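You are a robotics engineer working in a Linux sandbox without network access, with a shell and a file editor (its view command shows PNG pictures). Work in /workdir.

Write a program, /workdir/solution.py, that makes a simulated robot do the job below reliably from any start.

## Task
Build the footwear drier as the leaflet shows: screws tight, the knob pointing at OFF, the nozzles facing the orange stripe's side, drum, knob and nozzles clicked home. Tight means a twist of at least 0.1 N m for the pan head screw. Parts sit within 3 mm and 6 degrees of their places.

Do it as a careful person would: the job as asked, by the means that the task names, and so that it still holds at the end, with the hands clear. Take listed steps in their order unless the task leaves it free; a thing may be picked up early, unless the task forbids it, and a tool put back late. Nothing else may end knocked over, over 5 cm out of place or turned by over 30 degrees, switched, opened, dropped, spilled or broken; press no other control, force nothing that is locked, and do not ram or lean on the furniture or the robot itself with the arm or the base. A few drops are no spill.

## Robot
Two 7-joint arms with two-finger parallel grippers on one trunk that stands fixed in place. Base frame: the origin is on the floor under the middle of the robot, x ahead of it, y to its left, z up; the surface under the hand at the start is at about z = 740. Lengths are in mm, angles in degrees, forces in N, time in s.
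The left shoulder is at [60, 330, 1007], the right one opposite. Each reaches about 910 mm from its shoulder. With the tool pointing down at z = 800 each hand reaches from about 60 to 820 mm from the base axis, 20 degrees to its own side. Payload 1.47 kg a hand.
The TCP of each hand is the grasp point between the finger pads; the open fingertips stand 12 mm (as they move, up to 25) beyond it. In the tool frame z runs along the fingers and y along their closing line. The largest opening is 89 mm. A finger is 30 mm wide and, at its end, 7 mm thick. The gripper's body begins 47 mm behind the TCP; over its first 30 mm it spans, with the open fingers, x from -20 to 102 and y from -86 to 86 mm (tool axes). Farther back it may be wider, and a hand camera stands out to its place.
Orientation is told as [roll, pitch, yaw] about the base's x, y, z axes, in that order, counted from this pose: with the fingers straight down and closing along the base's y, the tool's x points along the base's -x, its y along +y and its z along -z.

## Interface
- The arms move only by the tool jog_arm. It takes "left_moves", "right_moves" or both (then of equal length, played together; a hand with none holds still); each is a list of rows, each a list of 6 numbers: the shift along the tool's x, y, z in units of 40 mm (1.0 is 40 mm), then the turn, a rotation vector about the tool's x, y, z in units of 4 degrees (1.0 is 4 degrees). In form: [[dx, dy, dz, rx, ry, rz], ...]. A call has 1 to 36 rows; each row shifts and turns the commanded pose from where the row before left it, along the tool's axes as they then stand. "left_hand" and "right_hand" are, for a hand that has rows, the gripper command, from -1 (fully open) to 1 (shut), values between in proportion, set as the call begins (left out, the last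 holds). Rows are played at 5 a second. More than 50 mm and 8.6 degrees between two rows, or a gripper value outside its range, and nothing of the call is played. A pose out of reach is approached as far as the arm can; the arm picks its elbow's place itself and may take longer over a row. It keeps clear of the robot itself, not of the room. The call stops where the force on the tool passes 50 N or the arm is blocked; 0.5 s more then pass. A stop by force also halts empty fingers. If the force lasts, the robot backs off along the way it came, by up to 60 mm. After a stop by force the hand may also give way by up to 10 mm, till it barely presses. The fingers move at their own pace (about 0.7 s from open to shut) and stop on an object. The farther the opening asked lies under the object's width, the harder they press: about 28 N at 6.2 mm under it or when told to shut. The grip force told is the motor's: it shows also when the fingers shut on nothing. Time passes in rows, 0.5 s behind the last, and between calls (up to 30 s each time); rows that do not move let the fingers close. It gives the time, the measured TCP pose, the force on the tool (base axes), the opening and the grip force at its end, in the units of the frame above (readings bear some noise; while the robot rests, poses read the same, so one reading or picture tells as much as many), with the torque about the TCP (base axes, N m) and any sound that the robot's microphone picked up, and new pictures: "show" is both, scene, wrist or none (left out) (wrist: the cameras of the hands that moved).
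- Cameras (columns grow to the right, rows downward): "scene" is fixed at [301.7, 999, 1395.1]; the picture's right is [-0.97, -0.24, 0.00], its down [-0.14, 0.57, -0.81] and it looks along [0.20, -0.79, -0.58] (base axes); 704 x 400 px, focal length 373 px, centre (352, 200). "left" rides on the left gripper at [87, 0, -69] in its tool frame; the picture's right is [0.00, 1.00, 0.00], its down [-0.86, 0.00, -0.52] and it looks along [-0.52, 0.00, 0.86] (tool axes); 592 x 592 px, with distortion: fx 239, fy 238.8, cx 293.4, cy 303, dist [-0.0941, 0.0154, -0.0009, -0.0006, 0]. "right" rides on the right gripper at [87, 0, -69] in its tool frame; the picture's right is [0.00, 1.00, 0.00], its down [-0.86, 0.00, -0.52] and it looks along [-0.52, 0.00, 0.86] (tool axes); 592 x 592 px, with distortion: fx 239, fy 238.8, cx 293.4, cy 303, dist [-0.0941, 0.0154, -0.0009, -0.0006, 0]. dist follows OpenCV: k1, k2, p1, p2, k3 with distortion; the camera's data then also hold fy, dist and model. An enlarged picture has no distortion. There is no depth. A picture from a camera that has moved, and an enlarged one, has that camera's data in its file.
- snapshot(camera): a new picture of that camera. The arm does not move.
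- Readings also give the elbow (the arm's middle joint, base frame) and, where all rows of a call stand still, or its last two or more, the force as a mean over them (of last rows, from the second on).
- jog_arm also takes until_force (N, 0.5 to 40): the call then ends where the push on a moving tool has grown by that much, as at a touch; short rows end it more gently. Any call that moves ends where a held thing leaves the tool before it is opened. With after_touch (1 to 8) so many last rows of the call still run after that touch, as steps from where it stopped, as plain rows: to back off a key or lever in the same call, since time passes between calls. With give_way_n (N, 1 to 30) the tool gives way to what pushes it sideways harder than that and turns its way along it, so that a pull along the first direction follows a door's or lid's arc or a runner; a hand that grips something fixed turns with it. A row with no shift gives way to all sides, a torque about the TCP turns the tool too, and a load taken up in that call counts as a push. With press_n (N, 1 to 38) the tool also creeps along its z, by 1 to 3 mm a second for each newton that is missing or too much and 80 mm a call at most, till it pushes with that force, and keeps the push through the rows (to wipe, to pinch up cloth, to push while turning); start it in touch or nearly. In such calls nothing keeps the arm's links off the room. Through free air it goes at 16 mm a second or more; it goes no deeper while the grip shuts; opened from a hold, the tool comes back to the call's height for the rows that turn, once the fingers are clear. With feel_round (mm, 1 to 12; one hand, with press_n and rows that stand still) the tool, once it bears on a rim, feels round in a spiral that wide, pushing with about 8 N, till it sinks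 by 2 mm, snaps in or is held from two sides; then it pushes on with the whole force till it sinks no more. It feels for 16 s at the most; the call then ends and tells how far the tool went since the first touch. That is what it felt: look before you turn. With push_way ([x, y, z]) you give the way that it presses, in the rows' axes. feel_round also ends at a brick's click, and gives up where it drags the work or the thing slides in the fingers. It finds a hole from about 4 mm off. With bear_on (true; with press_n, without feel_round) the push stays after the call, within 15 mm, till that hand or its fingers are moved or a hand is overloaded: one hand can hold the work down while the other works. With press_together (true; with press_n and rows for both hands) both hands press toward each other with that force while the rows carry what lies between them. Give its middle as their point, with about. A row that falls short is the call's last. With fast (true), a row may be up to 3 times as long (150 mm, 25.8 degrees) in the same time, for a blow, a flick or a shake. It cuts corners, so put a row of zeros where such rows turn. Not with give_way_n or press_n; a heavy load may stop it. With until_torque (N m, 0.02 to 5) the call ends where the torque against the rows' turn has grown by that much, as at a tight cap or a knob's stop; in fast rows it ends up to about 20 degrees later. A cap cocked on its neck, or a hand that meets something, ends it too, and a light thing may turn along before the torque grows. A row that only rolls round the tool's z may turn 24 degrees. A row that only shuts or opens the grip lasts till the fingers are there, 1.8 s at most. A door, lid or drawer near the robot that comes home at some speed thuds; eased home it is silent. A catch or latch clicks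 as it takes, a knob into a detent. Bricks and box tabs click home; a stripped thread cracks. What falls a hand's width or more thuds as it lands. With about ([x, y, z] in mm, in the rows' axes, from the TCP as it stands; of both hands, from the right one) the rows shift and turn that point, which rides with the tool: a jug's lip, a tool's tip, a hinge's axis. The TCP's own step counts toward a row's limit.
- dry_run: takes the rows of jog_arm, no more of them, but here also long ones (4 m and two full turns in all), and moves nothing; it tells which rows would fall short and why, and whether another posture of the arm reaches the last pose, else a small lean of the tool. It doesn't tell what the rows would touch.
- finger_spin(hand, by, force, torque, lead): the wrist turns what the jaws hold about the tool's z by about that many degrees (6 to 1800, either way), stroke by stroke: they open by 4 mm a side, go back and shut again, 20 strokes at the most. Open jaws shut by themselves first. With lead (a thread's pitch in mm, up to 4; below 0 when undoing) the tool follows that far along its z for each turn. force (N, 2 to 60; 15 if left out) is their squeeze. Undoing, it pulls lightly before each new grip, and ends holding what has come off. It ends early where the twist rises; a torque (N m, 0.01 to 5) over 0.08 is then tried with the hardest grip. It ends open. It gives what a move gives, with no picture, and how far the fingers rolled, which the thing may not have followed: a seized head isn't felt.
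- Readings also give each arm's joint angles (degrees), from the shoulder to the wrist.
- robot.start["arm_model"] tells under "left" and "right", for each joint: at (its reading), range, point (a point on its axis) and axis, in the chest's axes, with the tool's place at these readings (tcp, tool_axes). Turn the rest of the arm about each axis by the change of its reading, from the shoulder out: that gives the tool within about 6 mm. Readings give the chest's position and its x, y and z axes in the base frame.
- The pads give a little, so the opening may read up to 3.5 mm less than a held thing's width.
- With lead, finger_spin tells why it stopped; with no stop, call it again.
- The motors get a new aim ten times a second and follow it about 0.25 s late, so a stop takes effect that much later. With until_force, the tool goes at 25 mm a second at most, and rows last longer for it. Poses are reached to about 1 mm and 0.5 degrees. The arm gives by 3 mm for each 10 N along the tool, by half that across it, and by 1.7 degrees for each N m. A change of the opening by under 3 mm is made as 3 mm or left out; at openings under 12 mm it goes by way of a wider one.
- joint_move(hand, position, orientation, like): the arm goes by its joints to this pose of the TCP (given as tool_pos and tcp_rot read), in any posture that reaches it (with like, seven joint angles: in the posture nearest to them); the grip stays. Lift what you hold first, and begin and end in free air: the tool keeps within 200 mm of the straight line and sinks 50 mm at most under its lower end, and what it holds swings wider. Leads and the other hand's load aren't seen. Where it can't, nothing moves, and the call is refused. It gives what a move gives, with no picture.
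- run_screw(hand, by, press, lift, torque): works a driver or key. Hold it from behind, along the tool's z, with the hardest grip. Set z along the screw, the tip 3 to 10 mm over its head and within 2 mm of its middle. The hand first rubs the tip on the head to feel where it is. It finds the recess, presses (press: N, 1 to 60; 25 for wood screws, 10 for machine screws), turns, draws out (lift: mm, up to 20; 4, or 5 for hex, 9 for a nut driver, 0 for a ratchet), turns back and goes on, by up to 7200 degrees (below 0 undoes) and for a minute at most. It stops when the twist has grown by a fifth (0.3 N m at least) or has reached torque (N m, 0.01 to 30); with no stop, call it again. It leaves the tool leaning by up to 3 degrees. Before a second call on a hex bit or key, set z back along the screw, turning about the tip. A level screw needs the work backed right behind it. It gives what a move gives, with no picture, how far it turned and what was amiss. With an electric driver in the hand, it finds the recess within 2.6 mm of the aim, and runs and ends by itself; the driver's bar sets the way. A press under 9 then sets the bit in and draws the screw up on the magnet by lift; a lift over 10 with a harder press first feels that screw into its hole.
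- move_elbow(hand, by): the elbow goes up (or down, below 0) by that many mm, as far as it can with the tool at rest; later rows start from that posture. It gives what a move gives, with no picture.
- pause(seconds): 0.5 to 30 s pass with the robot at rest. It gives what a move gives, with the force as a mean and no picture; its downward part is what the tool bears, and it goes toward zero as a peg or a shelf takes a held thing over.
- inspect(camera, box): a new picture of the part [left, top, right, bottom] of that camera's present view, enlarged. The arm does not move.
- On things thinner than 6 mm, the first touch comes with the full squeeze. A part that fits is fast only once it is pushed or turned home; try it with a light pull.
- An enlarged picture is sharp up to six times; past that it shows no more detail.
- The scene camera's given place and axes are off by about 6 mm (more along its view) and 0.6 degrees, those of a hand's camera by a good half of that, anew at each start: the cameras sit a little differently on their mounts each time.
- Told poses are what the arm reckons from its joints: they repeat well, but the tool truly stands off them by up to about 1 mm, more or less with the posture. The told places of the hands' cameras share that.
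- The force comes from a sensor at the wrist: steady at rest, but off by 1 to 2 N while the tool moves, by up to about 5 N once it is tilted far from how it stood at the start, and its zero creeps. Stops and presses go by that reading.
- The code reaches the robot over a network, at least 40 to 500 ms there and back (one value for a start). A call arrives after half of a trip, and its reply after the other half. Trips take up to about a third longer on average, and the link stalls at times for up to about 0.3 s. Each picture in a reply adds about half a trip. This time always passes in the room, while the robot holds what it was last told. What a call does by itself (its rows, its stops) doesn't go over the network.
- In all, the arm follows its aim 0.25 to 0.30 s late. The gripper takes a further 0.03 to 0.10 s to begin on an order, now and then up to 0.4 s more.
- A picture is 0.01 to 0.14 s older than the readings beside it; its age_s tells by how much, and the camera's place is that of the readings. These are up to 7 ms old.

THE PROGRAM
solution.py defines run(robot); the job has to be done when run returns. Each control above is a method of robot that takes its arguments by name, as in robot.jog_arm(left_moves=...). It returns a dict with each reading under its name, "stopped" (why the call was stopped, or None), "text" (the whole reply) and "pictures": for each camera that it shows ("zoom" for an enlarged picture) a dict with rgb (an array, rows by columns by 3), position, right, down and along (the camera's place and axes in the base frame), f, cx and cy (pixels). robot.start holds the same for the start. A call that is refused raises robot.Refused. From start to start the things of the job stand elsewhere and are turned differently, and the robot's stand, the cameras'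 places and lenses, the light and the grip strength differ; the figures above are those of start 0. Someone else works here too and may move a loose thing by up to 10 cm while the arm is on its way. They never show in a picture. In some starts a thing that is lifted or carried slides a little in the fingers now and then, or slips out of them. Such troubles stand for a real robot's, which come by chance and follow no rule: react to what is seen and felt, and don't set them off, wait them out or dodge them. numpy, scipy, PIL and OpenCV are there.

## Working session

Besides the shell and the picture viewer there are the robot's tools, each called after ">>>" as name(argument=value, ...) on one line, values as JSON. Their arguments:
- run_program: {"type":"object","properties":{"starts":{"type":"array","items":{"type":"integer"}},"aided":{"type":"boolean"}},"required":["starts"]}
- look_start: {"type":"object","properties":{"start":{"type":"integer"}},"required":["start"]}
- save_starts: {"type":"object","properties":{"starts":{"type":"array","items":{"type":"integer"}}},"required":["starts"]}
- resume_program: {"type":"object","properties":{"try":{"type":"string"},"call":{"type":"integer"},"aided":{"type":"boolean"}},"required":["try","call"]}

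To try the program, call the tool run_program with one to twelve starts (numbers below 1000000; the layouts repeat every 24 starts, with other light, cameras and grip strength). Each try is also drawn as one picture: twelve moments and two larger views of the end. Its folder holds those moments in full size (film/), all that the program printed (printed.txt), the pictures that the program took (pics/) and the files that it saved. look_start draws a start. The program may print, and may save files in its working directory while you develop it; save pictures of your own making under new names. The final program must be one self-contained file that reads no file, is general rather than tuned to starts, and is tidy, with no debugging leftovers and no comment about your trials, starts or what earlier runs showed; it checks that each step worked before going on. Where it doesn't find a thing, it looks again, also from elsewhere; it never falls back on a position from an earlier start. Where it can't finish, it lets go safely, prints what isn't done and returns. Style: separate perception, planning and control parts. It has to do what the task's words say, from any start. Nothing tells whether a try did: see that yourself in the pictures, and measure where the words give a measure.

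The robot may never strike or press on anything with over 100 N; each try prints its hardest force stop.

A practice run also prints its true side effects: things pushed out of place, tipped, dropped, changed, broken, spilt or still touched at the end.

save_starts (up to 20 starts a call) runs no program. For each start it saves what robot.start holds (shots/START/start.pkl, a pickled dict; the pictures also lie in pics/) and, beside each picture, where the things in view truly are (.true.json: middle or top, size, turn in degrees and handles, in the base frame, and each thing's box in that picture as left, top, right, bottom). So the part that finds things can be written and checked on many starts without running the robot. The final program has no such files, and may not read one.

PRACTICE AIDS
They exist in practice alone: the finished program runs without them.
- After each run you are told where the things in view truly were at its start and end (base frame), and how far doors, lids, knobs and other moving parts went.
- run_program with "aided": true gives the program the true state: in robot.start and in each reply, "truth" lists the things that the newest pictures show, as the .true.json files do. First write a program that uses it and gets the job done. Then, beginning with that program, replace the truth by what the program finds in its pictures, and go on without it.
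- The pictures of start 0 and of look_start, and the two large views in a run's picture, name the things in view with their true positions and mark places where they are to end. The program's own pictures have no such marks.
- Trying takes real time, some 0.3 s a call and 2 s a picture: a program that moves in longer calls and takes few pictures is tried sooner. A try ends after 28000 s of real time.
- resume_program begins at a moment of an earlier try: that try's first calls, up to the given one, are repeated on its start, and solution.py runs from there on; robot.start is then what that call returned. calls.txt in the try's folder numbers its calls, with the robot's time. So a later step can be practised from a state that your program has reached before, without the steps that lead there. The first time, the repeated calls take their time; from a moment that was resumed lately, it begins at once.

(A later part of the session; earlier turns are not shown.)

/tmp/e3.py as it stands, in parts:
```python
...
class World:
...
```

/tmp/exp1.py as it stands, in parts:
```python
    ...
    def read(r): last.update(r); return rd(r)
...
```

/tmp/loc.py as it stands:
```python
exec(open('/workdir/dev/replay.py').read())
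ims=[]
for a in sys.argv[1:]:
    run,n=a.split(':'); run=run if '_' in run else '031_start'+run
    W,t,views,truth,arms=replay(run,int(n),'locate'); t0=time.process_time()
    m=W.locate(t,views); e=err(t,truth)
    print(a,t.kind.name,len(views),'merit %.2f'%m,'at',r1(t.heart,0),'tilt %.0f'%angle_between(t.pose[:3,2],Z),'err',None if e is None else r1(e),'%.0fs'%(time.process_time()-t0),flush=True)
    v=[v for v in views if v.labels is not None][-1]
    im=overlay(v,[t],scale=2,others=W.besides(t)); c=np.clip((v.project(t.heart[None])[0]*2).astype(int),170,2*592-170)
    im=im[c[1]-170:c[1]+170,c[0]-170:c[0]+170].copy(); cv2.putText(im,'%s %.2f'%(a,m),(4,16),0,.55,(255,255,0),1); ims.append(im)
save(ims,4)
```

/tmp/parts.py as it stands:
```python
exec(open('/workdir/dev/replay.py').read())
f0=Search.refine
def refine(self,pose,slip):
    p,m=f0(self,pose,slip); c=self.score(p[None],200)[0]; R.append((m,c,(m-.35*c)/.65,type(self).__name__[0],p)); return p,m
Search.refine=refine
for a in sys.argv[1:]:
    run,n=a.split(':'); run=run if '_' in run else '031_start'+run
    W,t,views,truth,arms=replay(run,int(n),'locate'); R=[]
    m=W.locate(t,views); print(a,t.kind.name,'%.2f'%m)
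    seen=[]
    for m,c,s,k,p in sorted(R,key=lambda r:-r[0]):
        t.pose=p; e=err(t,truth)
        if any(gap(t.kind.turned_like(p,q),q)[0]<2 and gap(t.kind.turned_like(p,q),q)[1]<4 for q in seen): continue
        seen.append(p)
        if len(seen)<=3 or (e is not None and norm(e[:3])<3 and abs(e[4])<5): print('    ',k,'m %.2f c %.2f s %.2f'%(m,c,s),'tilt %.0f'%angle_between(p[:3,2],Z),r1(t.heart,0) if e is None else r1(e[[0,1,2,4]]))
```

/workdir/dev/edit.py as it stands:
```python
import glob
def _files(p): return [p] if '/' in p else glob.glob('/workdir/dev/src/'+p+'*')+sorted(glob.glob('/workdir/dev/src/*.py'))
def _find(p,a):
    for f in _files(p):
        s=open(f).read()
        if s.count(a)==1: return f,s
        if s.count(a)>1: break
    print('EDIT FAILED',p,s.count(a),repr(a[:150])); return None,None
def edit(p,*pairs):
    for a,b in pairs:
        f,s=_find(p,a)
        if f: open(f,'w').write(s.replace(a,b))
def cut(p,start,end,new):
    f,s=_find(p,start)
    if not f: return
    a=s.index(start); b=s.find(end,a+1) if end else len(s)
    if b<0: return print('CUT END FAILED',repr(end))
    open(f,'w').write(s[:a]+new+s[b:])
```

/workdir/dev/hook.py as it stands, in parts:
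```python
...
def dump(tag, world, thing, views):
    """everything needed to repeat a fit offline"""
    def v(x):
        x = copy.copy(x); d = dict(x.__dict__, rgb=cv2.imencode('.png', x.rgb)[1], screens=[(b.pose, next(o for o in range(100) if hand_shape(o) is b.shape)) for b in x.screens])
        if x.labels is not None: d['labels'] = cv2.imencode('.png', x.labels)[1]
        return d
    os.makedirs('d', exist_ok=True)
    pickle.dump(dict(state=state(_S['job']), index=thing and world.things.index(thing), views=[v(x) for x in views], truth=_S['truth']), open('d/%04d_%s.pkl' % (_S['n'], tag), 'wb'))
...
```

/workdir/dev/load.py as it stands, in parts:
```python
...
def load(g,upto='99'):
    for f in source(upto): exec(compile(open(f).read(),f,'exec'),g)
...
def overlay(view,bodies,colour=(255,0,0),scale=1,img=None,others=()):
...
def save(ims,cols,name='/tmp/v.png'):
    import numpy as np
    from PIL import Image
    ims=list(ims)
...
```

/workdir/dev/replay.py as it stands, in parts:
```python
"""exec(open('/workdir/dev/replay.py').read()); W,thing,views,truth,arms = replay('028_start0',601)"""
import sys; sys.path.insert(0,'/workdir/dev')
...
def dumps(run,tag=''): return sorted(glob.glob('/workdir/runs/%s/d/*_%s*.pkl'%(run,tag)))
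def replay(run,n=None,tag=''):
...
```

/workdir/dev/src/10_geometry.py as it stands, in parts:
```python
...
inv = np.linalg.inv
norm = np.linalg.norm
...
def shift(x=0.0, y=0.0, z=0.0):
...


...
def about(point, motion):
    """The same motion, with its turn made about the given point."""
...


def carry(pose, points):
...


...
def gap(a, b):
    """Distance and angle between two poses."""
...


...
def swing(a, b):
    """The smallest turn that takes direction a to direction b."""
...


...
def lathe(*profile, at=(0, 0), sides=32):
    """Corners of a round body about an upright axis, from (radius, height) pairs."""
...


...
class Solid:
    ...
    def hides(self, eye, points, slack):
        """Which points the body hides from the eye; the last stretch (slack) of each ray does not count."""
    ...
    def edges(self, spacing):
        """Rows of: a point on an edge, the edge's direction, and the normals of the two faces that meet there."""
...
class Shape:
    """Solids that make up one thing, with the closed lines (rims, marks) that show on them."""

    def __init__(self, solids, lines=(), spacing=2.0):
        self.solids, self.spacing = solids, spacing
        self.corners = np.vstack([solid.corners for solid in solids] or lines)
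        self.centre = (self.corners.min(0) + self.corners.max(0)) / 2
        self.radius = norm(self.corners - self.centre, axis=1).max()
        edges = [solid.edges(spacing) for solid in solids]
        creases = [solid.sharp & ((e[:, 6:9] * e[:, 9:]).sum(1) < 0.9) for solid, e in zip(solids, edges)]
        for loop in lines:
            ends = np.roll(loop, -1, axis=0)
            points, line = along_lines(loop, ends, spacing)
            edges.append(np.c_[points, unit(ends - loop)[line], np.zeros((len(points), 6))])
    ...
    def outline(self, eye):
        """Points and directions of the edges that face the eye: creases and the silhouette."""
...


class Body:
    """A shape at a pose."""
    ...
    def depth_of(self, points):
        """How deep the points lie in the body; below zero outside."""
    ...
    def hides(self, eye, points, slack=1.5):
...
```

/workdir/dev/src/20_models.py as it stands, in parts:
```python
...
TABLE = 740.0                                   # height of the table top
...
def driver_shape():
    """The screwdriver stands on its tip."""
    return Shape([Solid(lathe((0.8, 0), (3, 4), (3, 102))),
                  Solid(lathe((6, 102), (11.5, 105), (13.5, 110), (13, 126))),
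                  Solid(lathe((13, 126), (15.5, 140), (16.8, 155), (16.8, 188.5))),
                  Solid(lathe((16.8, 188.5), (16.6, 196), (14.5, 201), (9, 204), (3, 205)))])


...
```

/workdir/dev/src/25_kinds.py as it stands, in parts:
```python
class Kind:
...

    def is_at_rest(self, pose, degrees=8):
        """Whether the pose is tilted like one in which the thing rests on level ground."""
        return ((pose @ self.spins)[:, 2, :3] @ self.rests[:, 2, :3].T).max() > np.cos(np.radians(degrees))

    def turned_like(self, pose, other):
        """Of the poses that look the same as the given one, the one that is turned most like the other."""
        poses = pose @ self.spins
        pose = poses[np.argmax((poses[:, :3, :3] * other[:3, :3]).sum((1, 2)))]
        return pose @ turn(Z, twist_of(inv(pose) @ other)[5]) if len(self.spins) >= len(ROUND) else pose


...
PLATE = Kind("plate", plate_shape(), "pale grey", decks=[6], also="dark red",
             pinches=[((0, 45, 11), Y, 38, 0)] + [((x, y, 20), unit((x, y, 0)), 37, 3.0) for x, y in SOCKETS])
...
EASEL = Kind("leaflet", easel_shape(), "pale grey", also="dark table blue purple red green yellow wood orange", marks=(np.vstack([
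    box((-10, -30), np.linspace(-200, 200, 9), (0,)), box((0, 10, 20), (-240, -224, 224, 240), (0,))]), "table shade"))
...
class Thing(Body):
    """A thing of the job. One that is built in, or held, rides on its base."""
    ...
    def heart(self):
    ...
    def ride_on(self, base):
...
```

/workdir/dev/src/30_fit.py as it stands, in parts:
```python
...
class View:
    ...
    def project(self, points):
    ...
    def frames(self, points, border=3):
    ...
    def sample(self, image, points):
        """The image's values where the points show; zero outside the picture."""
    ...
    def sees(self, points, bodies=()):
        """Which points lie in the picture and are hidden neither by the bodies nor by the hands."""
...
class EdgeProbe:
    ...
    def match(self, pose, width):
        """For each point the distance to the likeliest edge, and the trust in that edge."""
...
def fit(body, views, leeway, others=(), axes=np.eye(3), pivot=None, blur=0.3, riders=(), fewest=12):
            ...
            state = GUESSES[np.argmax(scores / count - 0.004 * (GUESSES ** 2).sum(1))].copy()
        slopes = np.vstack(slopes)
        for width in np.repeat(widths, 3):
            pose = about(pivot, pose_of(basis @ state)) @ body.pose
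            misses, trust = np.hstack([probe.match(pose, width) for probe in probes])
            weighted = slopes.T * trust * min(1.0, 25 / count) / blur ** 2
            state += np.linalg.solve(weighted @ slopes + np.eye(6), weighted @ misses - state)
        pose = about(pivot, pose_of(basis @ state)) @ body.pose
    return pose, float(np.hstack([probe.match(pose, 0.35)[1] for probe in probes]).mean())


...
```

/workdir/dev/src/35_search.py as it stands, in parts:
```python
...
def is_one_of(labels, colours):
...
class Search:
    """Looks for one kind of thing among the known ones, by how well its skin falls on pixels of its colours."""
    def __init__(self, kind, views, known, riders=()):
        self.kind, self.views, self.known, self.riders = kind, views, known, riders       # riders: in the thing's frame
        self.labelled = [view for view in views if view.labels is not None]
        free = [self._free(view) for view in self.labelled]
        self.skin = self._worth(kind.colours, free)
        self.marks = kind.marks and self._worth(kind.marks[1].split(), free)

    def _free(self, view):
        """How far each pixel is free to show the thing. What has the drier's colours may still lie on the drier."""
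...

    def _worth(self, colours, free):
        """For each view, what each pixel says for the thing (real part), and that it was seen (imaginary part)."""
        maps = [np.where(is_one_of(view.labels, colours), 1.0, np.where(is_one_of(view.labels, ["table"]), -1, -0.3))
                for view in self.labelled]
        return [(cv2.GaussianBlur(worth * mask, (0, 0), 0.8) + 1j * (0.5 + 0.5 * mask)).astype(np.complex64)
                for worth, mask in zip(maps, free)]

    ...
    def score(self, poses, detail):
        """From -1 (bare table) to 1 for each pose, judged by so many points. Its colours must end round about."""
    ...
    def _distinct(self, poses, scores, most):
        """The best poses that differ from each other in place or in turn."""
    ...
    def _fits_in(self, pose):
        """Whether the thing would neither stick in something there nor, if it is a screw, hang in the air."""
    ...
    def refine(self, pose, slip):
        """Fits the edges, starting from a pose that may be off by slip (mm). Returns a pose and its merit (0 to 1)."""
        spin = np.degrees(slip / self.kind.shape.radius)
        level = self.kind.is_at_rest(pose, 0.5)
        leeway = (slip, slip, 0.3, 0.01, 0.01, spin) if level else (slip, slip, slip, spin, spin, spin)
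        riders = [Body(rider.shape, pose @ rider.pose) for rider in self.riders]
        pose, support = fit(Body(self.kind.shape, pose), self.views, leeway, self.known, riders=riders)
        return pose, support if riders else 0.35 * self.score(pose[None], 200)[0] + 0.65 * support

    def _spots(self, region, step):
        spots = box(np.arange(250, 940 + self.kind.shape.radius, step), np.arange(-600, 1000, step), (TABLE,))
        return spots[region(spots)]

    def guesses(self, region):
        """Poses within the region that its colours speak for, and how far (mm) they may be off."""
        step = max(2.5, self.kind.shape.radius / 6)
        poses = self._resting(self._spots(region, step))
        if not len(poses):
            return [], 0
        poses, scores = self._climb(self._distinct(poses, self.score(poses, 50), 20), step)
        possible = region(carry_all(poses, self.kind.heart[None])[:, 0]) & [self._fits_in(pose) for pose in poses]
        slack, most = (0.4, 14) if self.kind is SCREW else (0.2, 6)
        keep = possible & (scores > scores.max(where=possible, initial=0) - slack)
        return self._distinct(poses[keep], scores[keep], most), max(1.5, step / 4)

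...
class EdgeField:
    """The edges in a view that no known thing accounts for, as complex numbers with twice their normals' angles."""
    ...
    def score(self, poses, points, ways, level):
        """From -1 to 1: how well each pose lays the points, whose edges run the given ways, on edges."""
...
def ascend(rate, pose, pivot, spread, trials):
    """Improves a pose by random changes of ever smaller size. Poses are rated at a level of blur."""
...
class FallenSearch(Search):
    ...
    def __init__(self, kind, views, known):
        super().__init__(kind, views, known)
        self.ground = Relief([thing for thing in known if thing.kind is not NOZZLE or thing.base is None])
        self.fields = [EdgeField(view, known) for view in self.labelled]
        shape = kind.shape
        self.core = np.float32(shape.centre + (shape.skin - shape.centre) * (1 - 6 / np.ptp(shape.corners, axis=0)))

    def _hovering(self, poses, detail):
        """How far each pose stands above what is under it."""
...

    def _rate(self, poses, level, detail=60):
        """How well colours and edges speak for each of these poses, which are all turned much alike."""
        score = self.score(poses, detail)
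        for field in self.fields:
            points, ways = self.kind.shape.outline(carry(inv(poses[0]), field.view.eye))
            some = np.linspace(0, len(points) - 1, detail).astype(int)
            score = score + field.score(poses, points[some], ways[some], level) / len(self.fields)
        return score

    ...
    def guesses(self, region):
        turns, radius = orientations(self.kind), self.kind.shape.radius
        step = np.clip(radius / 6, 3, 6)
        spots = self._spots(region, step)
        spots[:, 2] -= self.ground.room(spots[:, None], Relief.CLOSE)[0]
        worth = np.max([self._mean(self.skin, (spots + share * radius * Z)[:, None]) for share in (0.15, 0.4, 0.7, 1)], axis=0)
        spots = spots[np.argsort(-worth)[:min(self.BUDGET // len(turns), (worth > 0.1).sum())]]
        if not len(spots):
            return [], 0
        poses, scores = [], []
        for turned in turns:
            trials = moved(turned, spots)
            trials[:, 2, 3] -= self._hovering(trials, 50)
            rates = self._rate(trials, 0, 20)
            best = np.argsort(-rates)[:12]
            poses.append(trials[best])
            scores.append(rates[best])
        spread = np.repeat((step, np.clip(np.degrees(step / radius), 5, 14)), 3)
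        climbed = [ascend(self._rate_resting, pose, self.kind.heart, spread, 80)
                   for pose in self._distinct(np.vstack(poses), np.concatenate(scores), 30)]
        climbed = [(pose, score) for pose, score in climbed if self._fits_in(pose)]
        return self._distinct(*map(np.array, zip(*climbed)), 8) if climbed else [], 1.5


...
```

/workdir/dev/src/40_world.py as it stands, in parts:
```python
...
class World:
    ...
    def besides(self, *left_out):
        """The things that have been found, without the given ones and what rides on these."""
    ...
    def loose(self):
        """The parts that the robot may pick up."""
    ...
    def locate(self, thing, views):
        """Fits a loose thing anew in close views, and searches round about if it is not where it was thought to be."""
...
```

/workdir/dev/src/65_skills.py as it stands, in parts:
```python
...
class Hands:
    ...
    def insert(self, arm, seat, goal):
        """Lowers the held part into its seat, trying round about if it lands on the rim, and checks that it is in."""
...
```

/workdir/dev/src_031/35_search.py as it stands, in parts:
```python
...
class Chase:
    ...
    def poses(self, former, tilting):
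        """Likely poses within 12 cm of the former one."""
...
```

View /tmp/v.png

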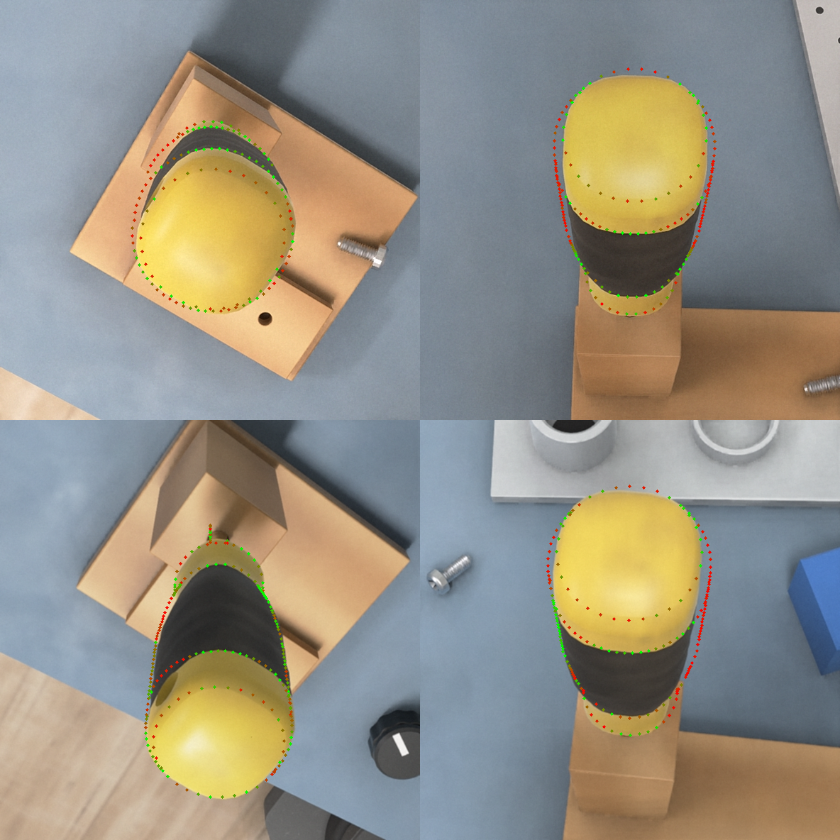

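```bash
cd /workdir; cat > /tmp/e4.py <<'EOF'
import sys; sys.path.insert(0,'/workdir/dev')
from edit import *
edit('10',('''    """Solids that make up one thing, with the closed lines (rims, marks) that show on them."""

    def __init__(self, solids, lines=(), spacing=2.0):
        self.solids, self.spacing = solids, spacing
''','''    """Solids that make up one thing, with the closed lines (rims, marks) that show on them, true to some tolerance."""

    def __init__(self, solids, lines=(), spacing=2.0, tolerance=0.35):
        self.solids, self.spacing, self.tolerance = solids, spacing, tolerance
'''))
edit('20',('''    """The screwdriver stands on its tip."""''','''    """The screwdriver stands on its tip. Its handle is not quite round."""'''),
('''(9, 204), (3, 205)))])''','''(9, 204), (3, 205)), sharp=False)], tolerance=0.8)'''))
edit('30',("probe.match(pose, 0.35)[1]","probe.match(pose, body.shape.tolerance)[1]"))
cut('25','    def is_at_rest(','    def turned_like','''    def levelled(self, pose):
        """The pose turned about the heart till it is tilted like the nearest one in which the thing rests on level ground."""
        ups = (self.rests[:, None, 2:3, :3] @ self.spins[:, :3, :3]).reshape(-1, 3) @ pose[:3, :3].T
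        return about(carry(pose, self.heart), swing(ups[ups[:, 2].argmax()], Z)) @ pose

    def is_at_rest(self, pose, degrees=8):
        return gap(pose, self.levelled(pose))[1] < degrees

''')
edit('35',('''        free = [self._free(view) for view in self.labelled]
        self.skin = self._worth(kind.colours, free)
        self.marks = kind.marks and self._worth(kind.marks[1].split(), free)
''','''        self.free = [self._free(view) for view in self.labelled]
        self.skin = self._worth(kind.colours)
        self.marks = kind.marks and self._worth(kind.marks[1].split())
'''),
("    def _worth(self, colours, free):","    def _worth(self, colours):"),("for worth, mask in zip(maps, free)]","for worth, mask in zip(maps, self.free)]"),
('''        return pose, support if riders else 0.35 * self.score(pose[None], 200)[0] + 0.65 * support
''','''        if riders:
            return pose, support
        return pose, 0.35 * self.score(pose[None], 200)[0] + (0.65 + 0.25 * self._blending(pose)) * support

    def _blending(self, pose):
        """The share of the thing of which colours tell nothing, as it is hidden or looks like what is behind it."""
        skin = carry(pose, self.kind.shape.skin[:60])
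        return np.min([np.where(view.sees(skin, self.known), is_one_of(view.sample(view.labels, skin), self.kind.colours)
                                & (view.sample(free, skin) < 1), view.frames(skin))
                       for view, free in zip(self.labelled, self.free)], axis=0).mean()
'''),
('''        climbed = [(pose, score) for pose, score in climbed if self._fits_in(pose)]
        return self._distinct(*map(np.array, zip(*climbed)), 8) if climbed else [], 1.5
''','''        climbed = [(pose, score) for pose, score in climbed if self._fits_in(pose) and self._is_borne(pose, 7)]
        return self._distinct(*map(np.array, zip(*climbed)), 8) if climbed else [], 1.5

    def _is_borne(self, pose, slack):
        """Whether the thing's heart lies between the points at which it touches, and one of these is on a known thing."""
        skin = carry(pose, self.kind.shape.skin[:600])
        leaning = np.max([np.full(len(skin), -np.inf)] + [thing.depth_of(skin) for thing in self.known], axis=0) > -slack
        touching = skin[leaning | (skin[:, 2] < TABLE + slack)] - carry(pose, self.kind.heart)
        reach = (touching @ lathe((1, 0), sides=16).T).max(0, initial=-np.inf)
        return reach.min() > -slack and (leaning.any() or self.kind.is_at_rest(pose, 2 * slack))

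    def refine(self, pose, slip):
        """As a rule a thing rests level on a floor; where it does not, it must be borne and its merit counts for less."""
        pose, merit = super().refine(pose, slip)
        level = self.kind.levelled(pose)
        floors = [TABLE] + [thing.pose[2, 3] + deck for thing in self.known for deck in thing.kind.decks]
        drop = min(carry(level, self.kind.shape.corners)[:, 2].min() - np.array(floors), key=abs)
        results = [(pose, (merit - 0.06) * self._is_borne(pose, 5))]
        if gap(pose, level)[1] < 20 and abs(drop) < 6:
            results.append(super().refine(shift(z=-drop) @ level, 2.0))
        return max(results, key=lambda result: result[1])
'''))
EOF
python3 /tmp/e4.py; sed -i 's/(m-.35\*c)\/.65/(m-.35*c)\/(.65+.25*self._blending(p))/' /tmp/parts.py; python3 /tmp/loc.py 1:63 1:741 2:899 2:1956 6:219 6:224 7:159 7:166 11:62 11:855 1:685 7:770 2:467 2:65 11:2788 7:1625 2>&1 | tail -20; grep -h ' locate nozzle' runs/031_start11/log.txt runs/031_start7/log.txt | tail -32 | cut -c1-110 | awk 'NR%3==0'
```

```text
1:63 short pipe 4 merit 0.68 at [707.0, 71.0, 786.0] tilt 45 err [-1.0, -0.1, 2.6, 0.0, -1.1] 3s
1:741 short pipe 2 merit 0.71 at [708.0, 62.0, 785.0] tilt 49 err [-0.3, -1.5, 4.4, 0.0, -2.2] 2s
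2:899 long pipe 4 merit 0.58 at [567.0, 354.0, 826.0] tilt 78 err [-0.6, -0.1, -1.5, 0.0, 0.3] 3s
2:1956 long pipe 4 merit 0.56 at [567.0, 354.0, 826.0] tilt 78 err [-0.8, -0.2, -1.1, 0.0, 0.2] 3s
6:219 motor 2 merit 0.73 at [522.0, 189.0, 759.0] tilt 0 err [-1.2, -0.1, 0.0, 0.0, 0.0] 0s
6:224 motor 4 merit 0.69 at [523.0, 189.0, 761.0] tilt 0 err [0.5, -0.1, 2.4, 0.0, 0.0] 4s
7:159 motor 2 merit 0.77 at [487.0, 207.0, 751.0] tilt 0 err [-1.3, 0.8, 0.4, 0.0, 0.0] 2s
7:166 motor 4 merit 0.72 at [487.0, 205.0, 751.0] tilt 0 err [-0.5, -1.0, 0.6, 0.0, 0.0] 3s
11:62 screwdriver 4 merit 0.59 at [448.0, 601.0, 897.0] tilt 0 err None 3s
11:855 screwdriver 4 merit 0.48 at [461.0, 602.0, 896.0] tilt 0 err None 3s
1:685 long pipe 2 merit 0.52 at [705.0, -198.0, 831.0] tilt 0 err [-0.4, -0.9, 0.5, 0.0, 0.0] 1s
7:770 long pipe 2 merit 0.57 at [760.0, -125.0, 831.0] tilt 0 err [-0.3, 1.1, 1.3, 0.0, 0.0] 1s
2:467 screw 2 merit 0.52 at [467.0, 867.0, 745.0] tilt 79 err [-1.3, -0.5, 0.5, 0.0, 0.2] 1s
2:65 screwdriver 4 merit 0.61 at [484.0, 644.0, 897.0] tilt 0 err None 4s
11:2788 nozzle 4 merit 0.74 at [527.0, -9.0, 765.0] tilt 53 err None 5s
7:1625 nozzle 2 merit 0.84 at [691.0, 55.0, 756.0] tilt 90 err [-0.4, 0.2, -0.3, -24.8, -2.0] 0s
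6064.6 #2794   locate nozzle 0.78 at [508.0, 23.0, 756.0] d[-0.1, -0.0, 0.0, -0.1, -0.0, -0.0]  
2026.8 #1059   locate nozzle 0.78 at [587.0, 48.0, 756.0] d[-2.0, -1.7, 0.4, 0.5, 0.0, -0.0] ERR[28.5, -220.0,
2188.6 #1161   locate nozzle 0.72 at [567.0, 198.0, 756.0] d[20.1, 46.2, -8.3, -95.0, -51.8, -98.8] ERR[7.3, -
2333.3 #1243   locate nozzle 0.74 at [543.0, 99.0, 764.0] d[-1.3, -0.7, 0.2, 0.0, 0.0, 1.0] ERR[-17.8, -171.1,
2482.7 #1342   locate nozzle 0.82 at [675.0, -142.0, 756.0] d[-0.7, 0.5, -0.1, 0.4, 0.0, 0.0] ERR[-18.0, -197.
2597.6 #1411   locate nozzle 0.84 at [677.0, 11.0, 755.0] d[0.5, -0.3, 0.2, -4.8, -0.4, -0.0] ERR[-15.2, -39.2
2673.9 #1468   locate nozzle 0.84 at [691.0, 55.0, 756.0] d[-0.1, -0.0, 0.1, -0.0, 0.0, -0.0] ERR[-0.3, 0.2, -
2730.3 #1509   locate nozzle 0.84 at [677.0, 11.0, 756.0] d[0.1, -0.1, 0.1, 0.0, 0.0, -0.0] ERR[-15.0, -39.1, 
2806.2 #1565   locate nozzle 0.84 at [691.0, 56.0, 756.0] d[0.1, 0.1, 0.0, -0.0, 0.0, -0.0] ERR[-0.2, 0.4, -0.
2849.6 #1600   locate nozzle 0.83 at [677.0, 11.0, 756.0] d[-0.2, -0.1, 0.0, 0.0, 0.0, 0.0] ERR[-15.1, -39.1, 
```

```bash
cd /workdir; cat > /tmp/fp.py <<'EOF'
exec(open('/workdir/dev/replay.py').read())
import random; random.seed(int(sys.argv[1])); ims=[]; out=collections.defaultdict(list)
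for run in ('031_start3','031_start4','031_start5','031_start9','031_start7'):
  fs=dumps(run,'measure')
  for f in random.sample(fs[:int(len(fs)*.75)],4):
    W,t0,views,truth,arms=replay(f); views=views[:1]
    kinds=list({t.kind for t in W.loose()}); kinds.sort(key=lambda k:k.name)
    for kind in random.sample(kinds,min(4,len(kinds))):
        if kind is PLATE: continue
        W,t0,views,truth,arms=replay(f); views=views[:1]
        t=[x for x in W.loose() if x.kind is kind][0]
        ghost=Thing(kind); ghost.local=t.pose; ghost.found=True; W.things.append(ghost)
        t.pose=shift(*t0.heart[:2],TABLE+70); t.found=False
        m=W.locate(t,views); out[kind.name].append(round(m,2))
        if m>World.LEAST:
            v=views[0]; im=overlay(v,[t],scale=2,others=W.besides(t)); c=np.clip((v.project(t.heart[None])[0]*2).astype(int),120,2*592-120)
            im=im[c[1]-120:c[1]+120,c[0]-120:c[0]+120].copy(); cv2.putText(im,'%s %.2f %s'%(kind.name,m,f[23:].split('_')[0]),(4,16),0,.5,(255,255,0),1); ims.append(im)
print(dict(out)); 
if ims: save(ims[:20],5)
EOF
python3 /tmp/fp.py 1
```

```text
{'pod': [np.float64(0.34), np.float64(0.34), np.float64(0.37), np.float64(0.25), np.float64(0.05), np.float64(0.35), np.float64(-0.0), np.float64(0.24), np.float64(0.36), np.float64(0.34), np.float64(0.37), np.float64(0.28)], 'short pipe': [np.float64(0.44), np.float64(0.46), np.float64(0.42), np.float64(0.52), np.float64(0.51), np.float64(0.5), np.float64(0.52), np.float64(0.51), np.float64(0.45), np.float64(0.5), np.float64(0.76), np.float64(0.65), np.float64(0.48)], 'screw': [np.float64(0.74), np.float64(0.52), np.float64(0.69), np.float64(0.52)], 'nozzle': [np.float64(0.1), np.float64(0.45), np.float64(0.61), np.float64(0.77), np.float64(0.33), np.float64(0.87), np.float64(0.89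), np.float64(0.24), np.float64(0.56), np.float64(0.45), np.float64(0.3), np.float64(0.18), np.float64(0.56), np.float64(0.57)], 'filter': [np.float64(0.36)], 'knob': [np.float64(0.37), np.float64(0.63), np.float64(0.7), np.float64(0.94), np.float64(0.95), np.float64(0.39), np.float64(0.94), np.float64(0.84), np.float64(0.97)], 'long pipe': [np.float64(0.28), np.float64(0.52), np.float64(0.54), np.float64(0.57), np.float64(0.47), np.float64(0.71), np.float64(0.38), np.float64(0.58), np.float64(0.81), np.float64(0.82)], 'timer': [np.float64(0.19)]}
```

View /tmp/v.png

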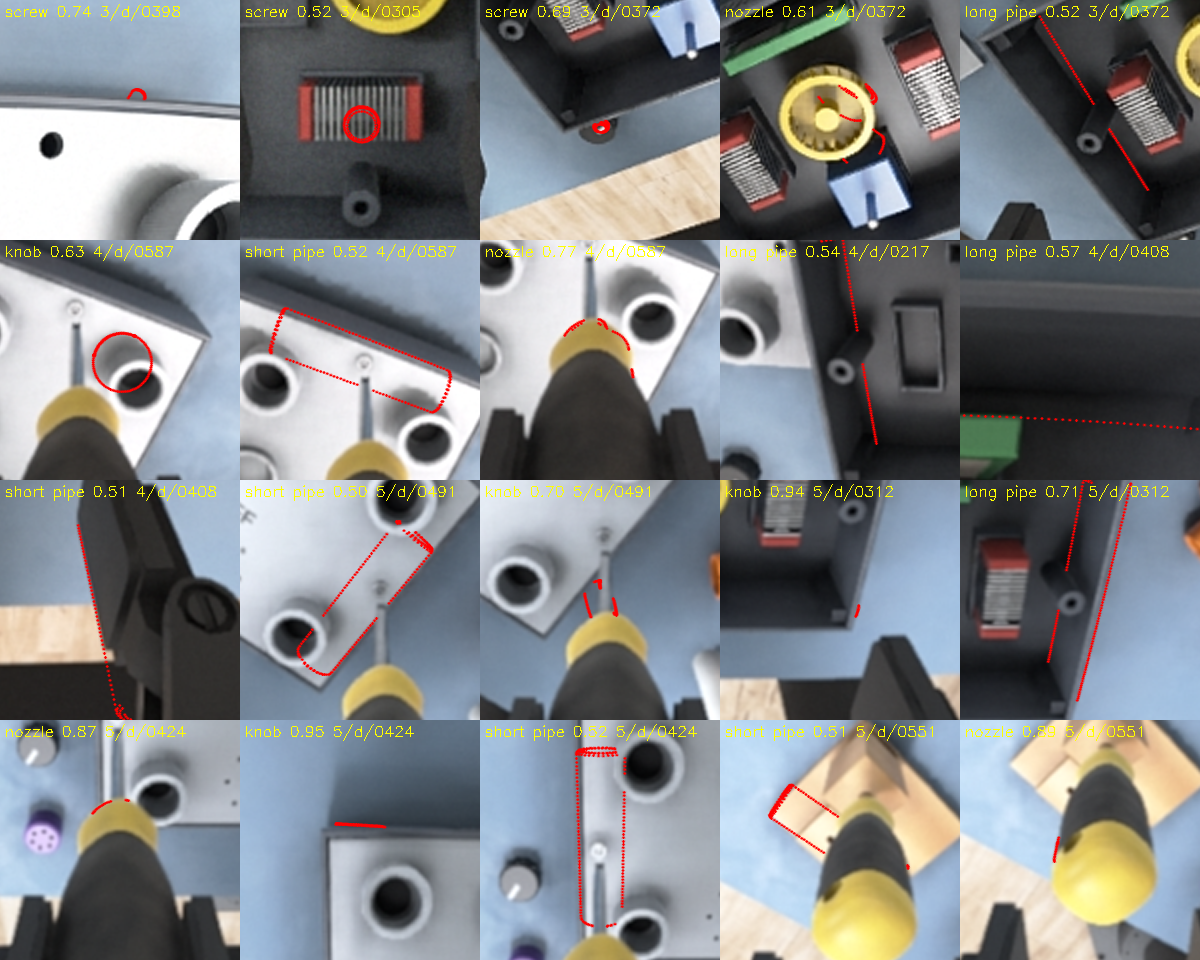

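```bash
cd /workdir; cat > /tmp/fp2.py <<'EOF'
exec(open('/workdir/dev/replay.py').read())
import random; random.seed(int(sys.argv[1])); rows=[]
f0=Search.refine
def refine(self,pose,slip):
    p,m=f0(self,pose,slip); R.append((m,p,self)); return p,m
Search.refine=refine
def feats(W,t,views,true,tag):
    lab=[v for v in views if v.labels is not None]; known=W.besides(t); F=[EdgeField(v,known) for v in lab]
    for m,p,S in R:
        if m<.3: continue
        if isinstance(S,FallenSearch) and not t.kind.is_at_rest(p,.5) and not S._is_borne(p,5): continue
        c=S.score(p[None],200)[0]; b=S._blending(p); s=(m-.35*c)/(.65+.25*b); e=[];v=[];e2=[]
        for f in F:
            pts,ways=t.shape.outline(carry(inv(p),f.view.eye)); own=~Body(t.shape,p).hides(f.view.eye,carry(p,pts)); pts,ways=pts[own],ways[own]
            vis=f.view.sees(carry(p,pts),known); v.append(vis.mean())
            e.append(f.score(p[None],pts[vis],ways[vis],2)[0] if vis.any() else 0)
        d=99 if true is None else norm(carry(p,t.shape.centre)-true)
        rows.append((t.kind.name,tag,d,c,s,b,np.dot(e,v)/max(sum(v),1e-6),max(v),type(S).__name__[0],t.kind.is_at_rest(p,.5)))
for run in ('031_start3','031_start4','031_start5','031_start9','031_start7','031_start11'):
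  fs=dumps(run,'measure')
  for f in random.sample(fs[:int(len(fs)*.75)],5):
    W,t0,views,truth,arms=replay(f); views=views[:2]
    if t0.kind not in (PLATE,) and not any(o.base is t0 for o in W.things):
        true=t0.centre; t0.ride_on(None); t0.pose=shift(20,10,30)@t0.pose; t0.found=False; R=[]; W.locate(t0,views); feats(W,t0,views,true,f[23:]+run[9:])
    kinds=list({t.kind for t in W.loose()}-{t0.kind,PLATE}); kinds.sort(key=lambda k:k.name)
    for kind in random.sample(kinds,min(3,len(kinds))):
        W,t0,views,truth,arms=replay(f); views=views[:1]
        t=[x for x in W.loose() if x.kind is kind][0]
        ghost=Thing(kind); ghost.local=t.pose; ghost.found=True; W.things.append(ghost)
        t.pose=shift(*t0.heart[:2],TABLE+70); t.found=False; R=[]
        W.locate(t,views); feats(W,t,views,None,f[23:]+run[9:])
if sys.argv[1]=='1':
  for a in '1:63 1:741 2:899 2:1956 6:219 6:224 7:159 7:166 1:685 7:770 2:467 2:442 7:418 7:443 1:402'.split():
    run,n=a.split(':'); W,t,views,truth,arms=replay('031_start'+run,int(n),'locate'); R=[]; W.locate(t,views); feats(W,t,views,t.centre,a)
pickle.dump(rows,open('/tmp/fp%s.pkl'%sys.argv[1],'wb'))
EOF
(python3 /tmp/fp2.py 1 & python3 /tmp/fp2.py 2; wait) 2>&1 | tail; cat > /tmp/fp3.py <<'EOF'
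import pickle,numpy as np,collections,matplotlib; 
rows=pickle.load(open('/tmp/fp1.pkl','rb'))+pickle.load(open('/tmp/fp2.pkl','rb'))
G=collections.defaultdict(list)
for r in rows: G[r[0],r[1]].append(r)
print('TRUE')
for k,g in sorted(G.items()):
    t=[r for r in g if r[2]<4]
    if t: r=max(t,key=lambda r:r[4]); print(k[0],k[1][-9:],'c%.2f s%.2f b%.2f e%.2f v%.2f'%r[3:8],end=' | ')
    elif any(r[2]<99 for r in g): print(k,'MISSED',end=' | ')
EOF
python3 /tmp/fp3.py 2>&1 | tail -3 | cut -c1-6000 || true
```

```text
    import pickle,numpy as np,collections,matplotlib;
    ^^^^^^^^^^^^^^^^^^^^^^^^^^^^^^^^^^^^^^^^^^^^^^^^
ModuleNotFoundError: No module named 'matplotlib'
```

```bash
cd /workdir; cat > /tmp/fp3.py <<'EOF'
import pickle,numpy as np,collections,cv2
rows=pickle.load(open('/tmp/fp1.pkl','rb'))+pickle.load(open('/tmp/fp2.pkl','rb'))
G=collections.defaultdict(list)
for r in rows: G[r[0],r[1]].append(r)
T=[];miss=collections.Counter()
for k,g in sorted(G.items()):
    t=[r for r in g if r[2]<4]
    if t: T.append(max(t,key=lambda r:r[4]))
    elif any(r[2]<99 for r in g): miss[k[0]]+=1
print('missed',dict(miss),'found',dict(collections.Counter(r[0] for r in T)))
F=[r for r in rows if r[2]>12]
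def old(r): return .35*r[3]+.65*r[4]
im=np.full((420,1260,3),255,np.uint8)
for j,(fx,fy,nm) in enumerate(((lambda r:r[4],lambda r:r[6],'s / e'),(lambda r:r[4],lambda r:r[3],'s / c'),(lambda r:r[4],lambda r:r[7],'s / v'))):
    for q in np.arange(0,1.01,.2):
        cv2.line(im,(int(j*420+10+400*q),10),(int(j*420+10+400*q),410),(220,)*3); cv2.line(im,(j*420+10,int(410-400*q)),(j*420+410,int(410-400*q)),(220,)*3)
    cv2.putText(im,nm,(j*420+14,30),0,.6,(0,0,0))
    for R,col,rad in ((F,(0,0,255),2),(T,(0,160,0),4)):
        for r in R: cv2.circle(im,(int(j*420+10+400*fx(r)),int(410-400*max(fy(r),-.02))),rad,(255,0,0) if r[0]=='screw' and R is F else (0,200,255) if r[0]=='screw' else col,-1)
cv2.imwrite('/tmp/v.png',im)
EOF
python3 /tmp/fp3.py
```

```text
missed {'knob': 1, 'nozzle': 1, 'pod': 1, 'screw': 8, 'screwdriver': 1, 'short pipe': 1} found {'drum': 3, 'filter': 2, 'heater': 2, 'knob': 2, 'long pipe': 7, 'motor': 5, 'pod': 1, 'screw': 11, 'screwdriver': 9, 'short pipe': 4, 'timer': 7}
```

View /tmp/v.png

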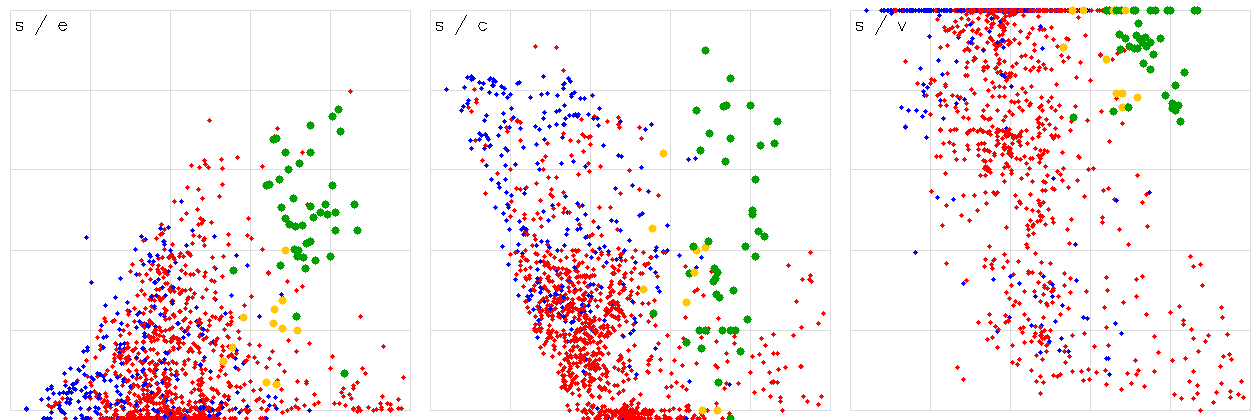

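```bash
cd /workdir; cat > /tmp/fp4.py <<'EOF'
import pickle,numpy as np,collections
rows=pickle.load(open('/tmp/fp1.pkl','rb'))+pickle.load(open('/tmp/fp2.pkl','rb'))
G=collections.defaultdict(list)
for r in rows: G[r[0],r[1]].append(r)
def m1(r,ke=0):
    _,_,d,c,s,b,e,v,k,rest=r; s=s*min(1,v/.7)
    return .35*c+.65*s+.8*b*(s-.48)-(k=='F')*(.06*(not rest)+ke*max(0,.3-e))
for ke in (0,.5):
  T=collections.defaultdict(list);F=collections.defaultdict(list);beat=[]
  for k,g in sorted(G.items()):
    t=[m1(r,ke) for r in g if r[2]<4]; f=[(m1(r,ke),r) for r in g if r[2]>12]
    if t: T[k[0]].append(round(max(t),2))
    if f:
        m,r=max(f,key=lambda x:x[0])
        if not t and m>.46: F[k[0]].append('%.2f%s%s(c%.1f s%.2f e%.2f d%d)'%(m,r[8],'r'*int(r[9]),r[3],r[4],r[6],r[2]))
        if t and m>max(t): beat.append((k,round(m,2),round(max(t),2),round(r[2])))
  print('ke',ke,len(G)); print({k:sorted(map(float,v)) for k,v in T.items()}); print(dict(F)); print(beat)
EOF
python3 /tmp/fp4.py
```

```text
ke 0 187
{'drum': [0.79, 0.79, 0.82], 'filter': [0.7, 0.75], 'heater': [0.85, 0.89], 'knob': [0.67, 0.76], 'long pipe': [0.52, 0.53, 0.57, 0.57, 0.63, 0.66, 0.76], 'motor': [0.68, 0.72, 0.75, 0.77, 0.78], 'pod': [0.75], 'screw': [0.5, 0.52, 0.57, 0.59, 0.6, 0.6, 0.61, 0.64, 0.66, 0.66, 0.72], 'screwdriver': [0.47, 0.59, 0.65, 0.71, 0.74, 0.75, 0.75, 0.76, 0.81], 'short pipe': [0.67, 0.71, 0.72, 0.77], 'timer': [0.46, 0.59, 0.6, 0.67, 0.7, 0.7, 0.76]}
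{'heater': ['0.60Sr(c-0.0 s0.68 e0.05 d99)'], 'knob': ['0.61Sr(c0.4 s0.59 e0.00 d99)', '0.62F(c0.3 s0.67 e0.70 d99)', '0.48Sr(c0.2 s0.56 e-0.04 d99)'], 'long pipe': ['0.46F(c0.4 s0.53 e0.38 d99)', '0.52Sr(c0.1 s0.72 e0.07 d99)', '0.49Sr(c0.1 s0.74 e0.07 d99)', '0.49Fr(c0.3 s0.53 e0.11 d99)'], 'nozzle': ['0.55Sr(c-0.0 s0.68 e-0.01 d99)', '0.54Sr(c0.6 s0.52 e0.23 d17)'], 'screw': ['0.46Sr(c0.4 s0.67 e0.00 d99)', '0.51Fr(c0.8 s0.38 e0.24 d99)', '0.48Sr(c0.1 s0.75 e-0.00 d99)', '0.55Sr(c0.3 s0.56 e0.13 d34)', '0.60F(c0.4 s0.62 e0.23 d99)', '0.61Fr(c0.7 s0.54 e0.24 d116)', '0.52Fr(c0.8 s0.35 e0.06 d173)', '0.56F(c0.4 s0.59 e0.36 d99)'], 'short pipe': ['0.67Sr(c0.4 s0.64 e-0.04 d99)', '0.51Sr(c0.3 s0.56 e-0.05 d99)', '0.53Fr(c0.4 s0.54 e0.01 d99)', '0.47Sr(c0.3 s0.52 e-0.06 d99)', '0.55Fr(c0.2 s0.62 e0.16 d99)']}
[]
ke 0.5 187
{'drum': [0.79, 0.79, 0.82], 'filter': [0.7, 0.75], 'heater': [0.85, 0.89], 'knob': [0.67, 0.76], 'long pipe': [0.52, 0.53, 0.57, 0.57, 0.63, 0.66, 0.76], 'motor': [0.68, 0.72, 0.75, 0.77, 0.78], 'pod': [0.75], 'screw': [0.5, 0.52, 0.55, 0.57, 0.6, 0.6, 0.61, 0.64, 0.66, 0.66, 0.72], 'screwdriver': [0.47, 0.59, 0.65, 0.71, 0.74, 0.75, 0.75, 0.76, 0.81], 'short pipe': [0.67, 0.71, 0.72, 0.77], 'timer': [0.46, 0.59, 0.6, 0.67, 0.7, 0.7, 0.76]}
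{'heater': ['0.60Sr(c-0.0 s0.68 e0.05 d99)'], 'knob': ['0.61Sr(c0.4 s0.59 e0.00 d99)', '0.62F(c0.3 s0.67 e0.70 d99)', '0.48Sr(c0.2 s0.56 e-0.04 d99)'], 'long pipe': ['0.46F(c0.4 s0.53 e0.38 d99)', '0.52Sr(c0.1 s0.72 e0.07 d99)', '0.49Sr(c0.1 s0.74 e0.07 d99)'], 'nozzle': ['0.55Sr(c-0.0 s0.68 e-0.01 d99)', '0.54Sr(c0.6 s0.52 e0.23 d17)'], 'screw': ['0.46Sr(c0.4 s0.67 e0.00 d99)', '0.48Fr(c0.8 s0.38 e0.24 d99)', '0.48Sr(c0.1 s0.75 e-0.00 d99)', '0.55Sr(c0.3 s0.56 e0.13 d34)', '0.56F(c0.4 s0.62 e0.23 d99)', '0.58Fr(c0.7 s0.54 e0.24 d116)', '0.56F(c0.4 s0.59 e0.36 d99)'], 'short pipe': ['0.67Sr(c0.4 s0.64 e-0.04 d99)', '0.51Sr(c0.3 s0.56 e-0.05 d99)', '0.47Sr(c0.3 s0.52 e-0.06 d99)', '0.48Fr(c0.2 s0.62 e0.16 d99)']}
[]
```

```bash
cd /workdir; cat > /tmp/e5.py <<'EOF'
import sys; sys.path.insert(0,'/workdir/dev')
from edit import *
cut('35','''        if riders:
            return pose, support
''','    def _spots(','''        return pose, support if riders else self._merit(pose, support)

    def _merit(self, pose, support):
        """Weighs colours and edges. Where a part is hidden, or looks like what is behind it, edges of its own must tell."""
        colour, skin = self.score(pose[None], 200)[0], carry(pose, self.kind.shape.skin[:60])
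        if self.kind.decks or self.kind is EASEL:
            return 0.35 * colour + 0.65 * support
        seen = np.array([view.sees(skin, self.known) for view in self.labelled])
        alike = np.array([is_one_of(view.sample(view.labels, skin), self.kind.colours) & (view.sample(free, skin) < 1)
                          for view, free in zip(self.labelled, self.free)])
        blending, support = (alike | ~seen).all(0).mean(), support * min(1, seen.any(0).mean() / 0.7)
        if blending > 0.2:
            support += blending * (1.2 * (support - 0.48) - 1.5 * max(0, 0.22 - self._own_edges(pose[None], 2)[0]))
        return 0.35 * colour + 0.65 * support

    @functools.cached_property
    def fields(self):
        return [EdgeField(view, self.known) for view in self.labelled]

    def _own_edges(self, poses, level, detail=60):
        """How well the edges that no known thing accounts for fit each of these poses, which are turned much alike."""
        scores = []
        for field in self.fields:
            if field.view.frames(carry(poses[0], self.kind.heart), -40) or len(poses) > 1:
                points, ways = self.kind.shape.outline(carry(inv(poses[0]), field.view.eye))
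                some = np.linspace(0, len(points) - 1, detail).astype(int)
                scores.append(field.score(poses, points[some], ways[some], level))
        return np.mean(scores or [np.zeros(len(poses))], axis=0)

''')
edit('35',('''        self.fields = [EdgeField(view, known) for view in self.labelled]
        shape = kind.shape
''','''        shape = kind.shape
'''),
("            rates = self._rate(trials, 0, 20)\n","            rates = self.score(trials, 20) + self._own_edges(trials, 0, 20)\n"),
("ascend(self._rate_resting,","ascend(self._rate,"))
cut('35','    def _rate(self, poses, level, detail=60):','    def guesses(self, region):\n        turns','''    def _rate(self, poses, level):
        astray = np.clip(0.03 * (np.abs(self._hovering(poses, 200)) - 2.5), 0, 0.25)
        return self.score(poses, 60) + self._own_edges(poses, level) - astray

''')
EOF
python3 /tmp/e5.py; sed -i 's/round(m,2))$/round(float(m),2))/' /tmp/fp.py; (python3 /tmp/loc.py 1:63 1:741 2:899 2:1956 6:219 6:224 7:159 7:166 11:62 11:855 1:685 7:770 2:467 2:65 11:2788 7:1625 > /tmp/a.txt 2>&1; cp /tmp/v.png /tmp/v1.png) & sleep 20; python3 /tmp/fp.py 1 2>&1 | tail -5; wait; cat /tmp/a.txt
```

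```text
{'pod': [0.33, -0.04, 0.36, 0.25, 0.05, 0.35, -0.0, 0.2, 0.34, 0.33, 0.3, 0.14], 'short pipe': [0.31, 0.36, 0.38, 0.29, 0.4, 0.36, 0.35, 0.09, 0.34, 0.25, 0.27, 0.34, 0.17], 'screw': [0.53, 0.5, 0.51, 0.46], 'nozzle': [0.1, 0.34, 0.36, 0.19, 0.24, 0.2, 0.0, 0.23, 0.21, 0.0, 0.09, 0.18, 0.29, 0.26], 'filter': [0.35], 'knob': [0.35, 0.61, 0.61, 0.1, 0.56, 0.3, 0.29, 0.44, 0.38], 'long pipe': [0.0, 0.33, 0.24, 0.29, 0.24, 0.16, 0.3, 0.14, 0.27, 0.37], 'timer': [0.19]}
1:63 short pipe 4 merit 0.67 at [707.0, 71.0, 786.0] tilt 45 err [-1.0, -0.1, 2.6, 0.0, -1.1] 3s
1:741 short pipe 2 merit 0.72 at [708.0, 62.0, 785.0] tilt 49 err [-0.3, -1.5, 4.4, 0.0, -2.2] 2s
2:899 long pipe 4 merit 0.57 at [567.0, 354.0, 826.0] tilt 78 err [-0.6, -0.1, -1.5, 0.0, 0.3] 3s
2:1956 long pipe 4 merit 0.53 at [567.0, 354.0, 826.0] tilt 78 err [-0.8, -0.2, -1.1, 0.0, 0.2] 3s
6:219 motor 2 merit 0.74 at [522.0, 189.0, 759.0] tilt 0 err [-1.2, -0.1, 0.0, 0.0, 0.0] 0s
6:224 motor 4 merit 0.68 at [523.0, 189.0, 761.0] tilt 0 err [0.5, -0.1, 2.4, 0.0, 0.0] 4s
7:159 motor 2 merit 0.77 at [487.0, 207.0, 751.0] tilt 0 err [-1.3, 0.8, 0.4, 0.0, 0.0] 2s
7:166 motor 4 merit 0.72 at [487.0, 205.0, 751.0] tilt 0 err [-0.5, -1.0, 0.6, 0.0, 0.0] 3s
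11:62 screwdriver 4 merit 0.58 at [448.0, 601.0, 897.0] tilt 0 err None 3s
11:855 screwdriver 4 merit 0.47 at [458.0, 604.0, 896.0] tilt 0 err None 4s
1:685 long pipe 2 merit 0.51 at [705.0, -198.0, 831.0] tilt 0 err [-0.4, -0.9, 0.5, 0.0, 0.0] 2s
7:770 long pipe 2 merit 0.57 at [760.0, -125.0, 831.0] tilt 0 err [-0.3, 1.1, 1.3, 0.0, 0.0] 1s
2:467 screw 2 merit 0.52 at [467.0, 867.0, 745.0] tilt 79 err [-1.3, -0.5, 0.5, 0.0, 0.2] 1s
2:65 screwdriver 4 merit 0.60 at [484.0, 644.0, 897.0] tilt 0 err None 4s
11:2788 nozzle 4 merit 0.72 at [527.0, -9.0, 765.0] tilt 53 err None 6s
7:1625 nozzle 2 merit 0.84 at [691.0, 55.0, 756.0] tilt 90 err [-0.4, 0.2, -0.3, -24.8, -2.0] 0s
```

```bash
cd /workdir; cat runs/031_*/calls.log runs/02[789]_*/calls.log runs/030*/calls.log 2>/dev/null | sed -E 's/.*\] ([A-Za-z].*) (None|\[.*\]|[a-z][a-z ,]*) \[.*$/\1/' | grep -v '^None' | sed -E 's/[0-9.]+/N/g' | cut -c1-170 | sort | uniq -c | sort -rn | head -14; grep -h TROUBLE runs/031_*/log.txt | sed -E 's/^.*TROUBLE//; s/[0-9.]+/N/g' | cut -c1-150 | sort | uniq -c | sort -rn | head -20
```

```text
    236 stopped in row N (left hand): the force on the tool changed by as much as was asked; the commanded pose now lies on the row's line, as far along as the tool got
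     37 stopped in row N (right hand): the force on the tool changed by as much as was asked; the commanded pose now lies on the row's line, as far along as the tool got
     20 the twist has grown
     11 stopped in row N (left hand): the held thing left the tool; the commanded pose is now the measured one
      6 the bit has found no recess
      3 the force on the tool passed its limit at N N (the readings are from after the stop); the commanded pose is now the measured one
      3 the bit has left its recess
      3 stopped in row N (left hand): the force on the tool passed its limit at N N (the readings are from after the stop); the commanded pose is now the measured one
      2 stopped in row N (left hand): the arm was blocked (forearm on something outside); the commanded pose is now the measured one
      1 stopped in row N (right hand): the held thing left the tool; the commanded pose is now the measured one
     16  no way is found to bring the nozzle to its seat
      8  the screwdriver sticks above its seat
      8  the long pipe cannot be found
      6  no way is found to bring the motor to its seat
      5  the left arm fell N mm short: out of reach
      5  the hand met something on its way down to the screw
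      4  the nozzle slipped out of the fingers
      4  the motor cannot be found
      3  the motor slipped out of the fingers
      3  the left arm fell N mm short: stopped in row N (left hand): the force on the tool passed its limit at N N (the readings are from after the stop); the
      3  the hand met something on its way down to the nozzle
      2  the short pipe slipped out of the fingers
      2  the short pipe is not where it was
      2  the screwdriver cannot be found
      2  the screw and the screwdriver's tip are not both seen
      2  the nozzle is not in its seat
      2  the nozzle has not clicked
      2  no way is found to bring the pod to its seat
      1  the screwdriver slipped out of the fingers
      1  the screwdriver is not in its seat
```

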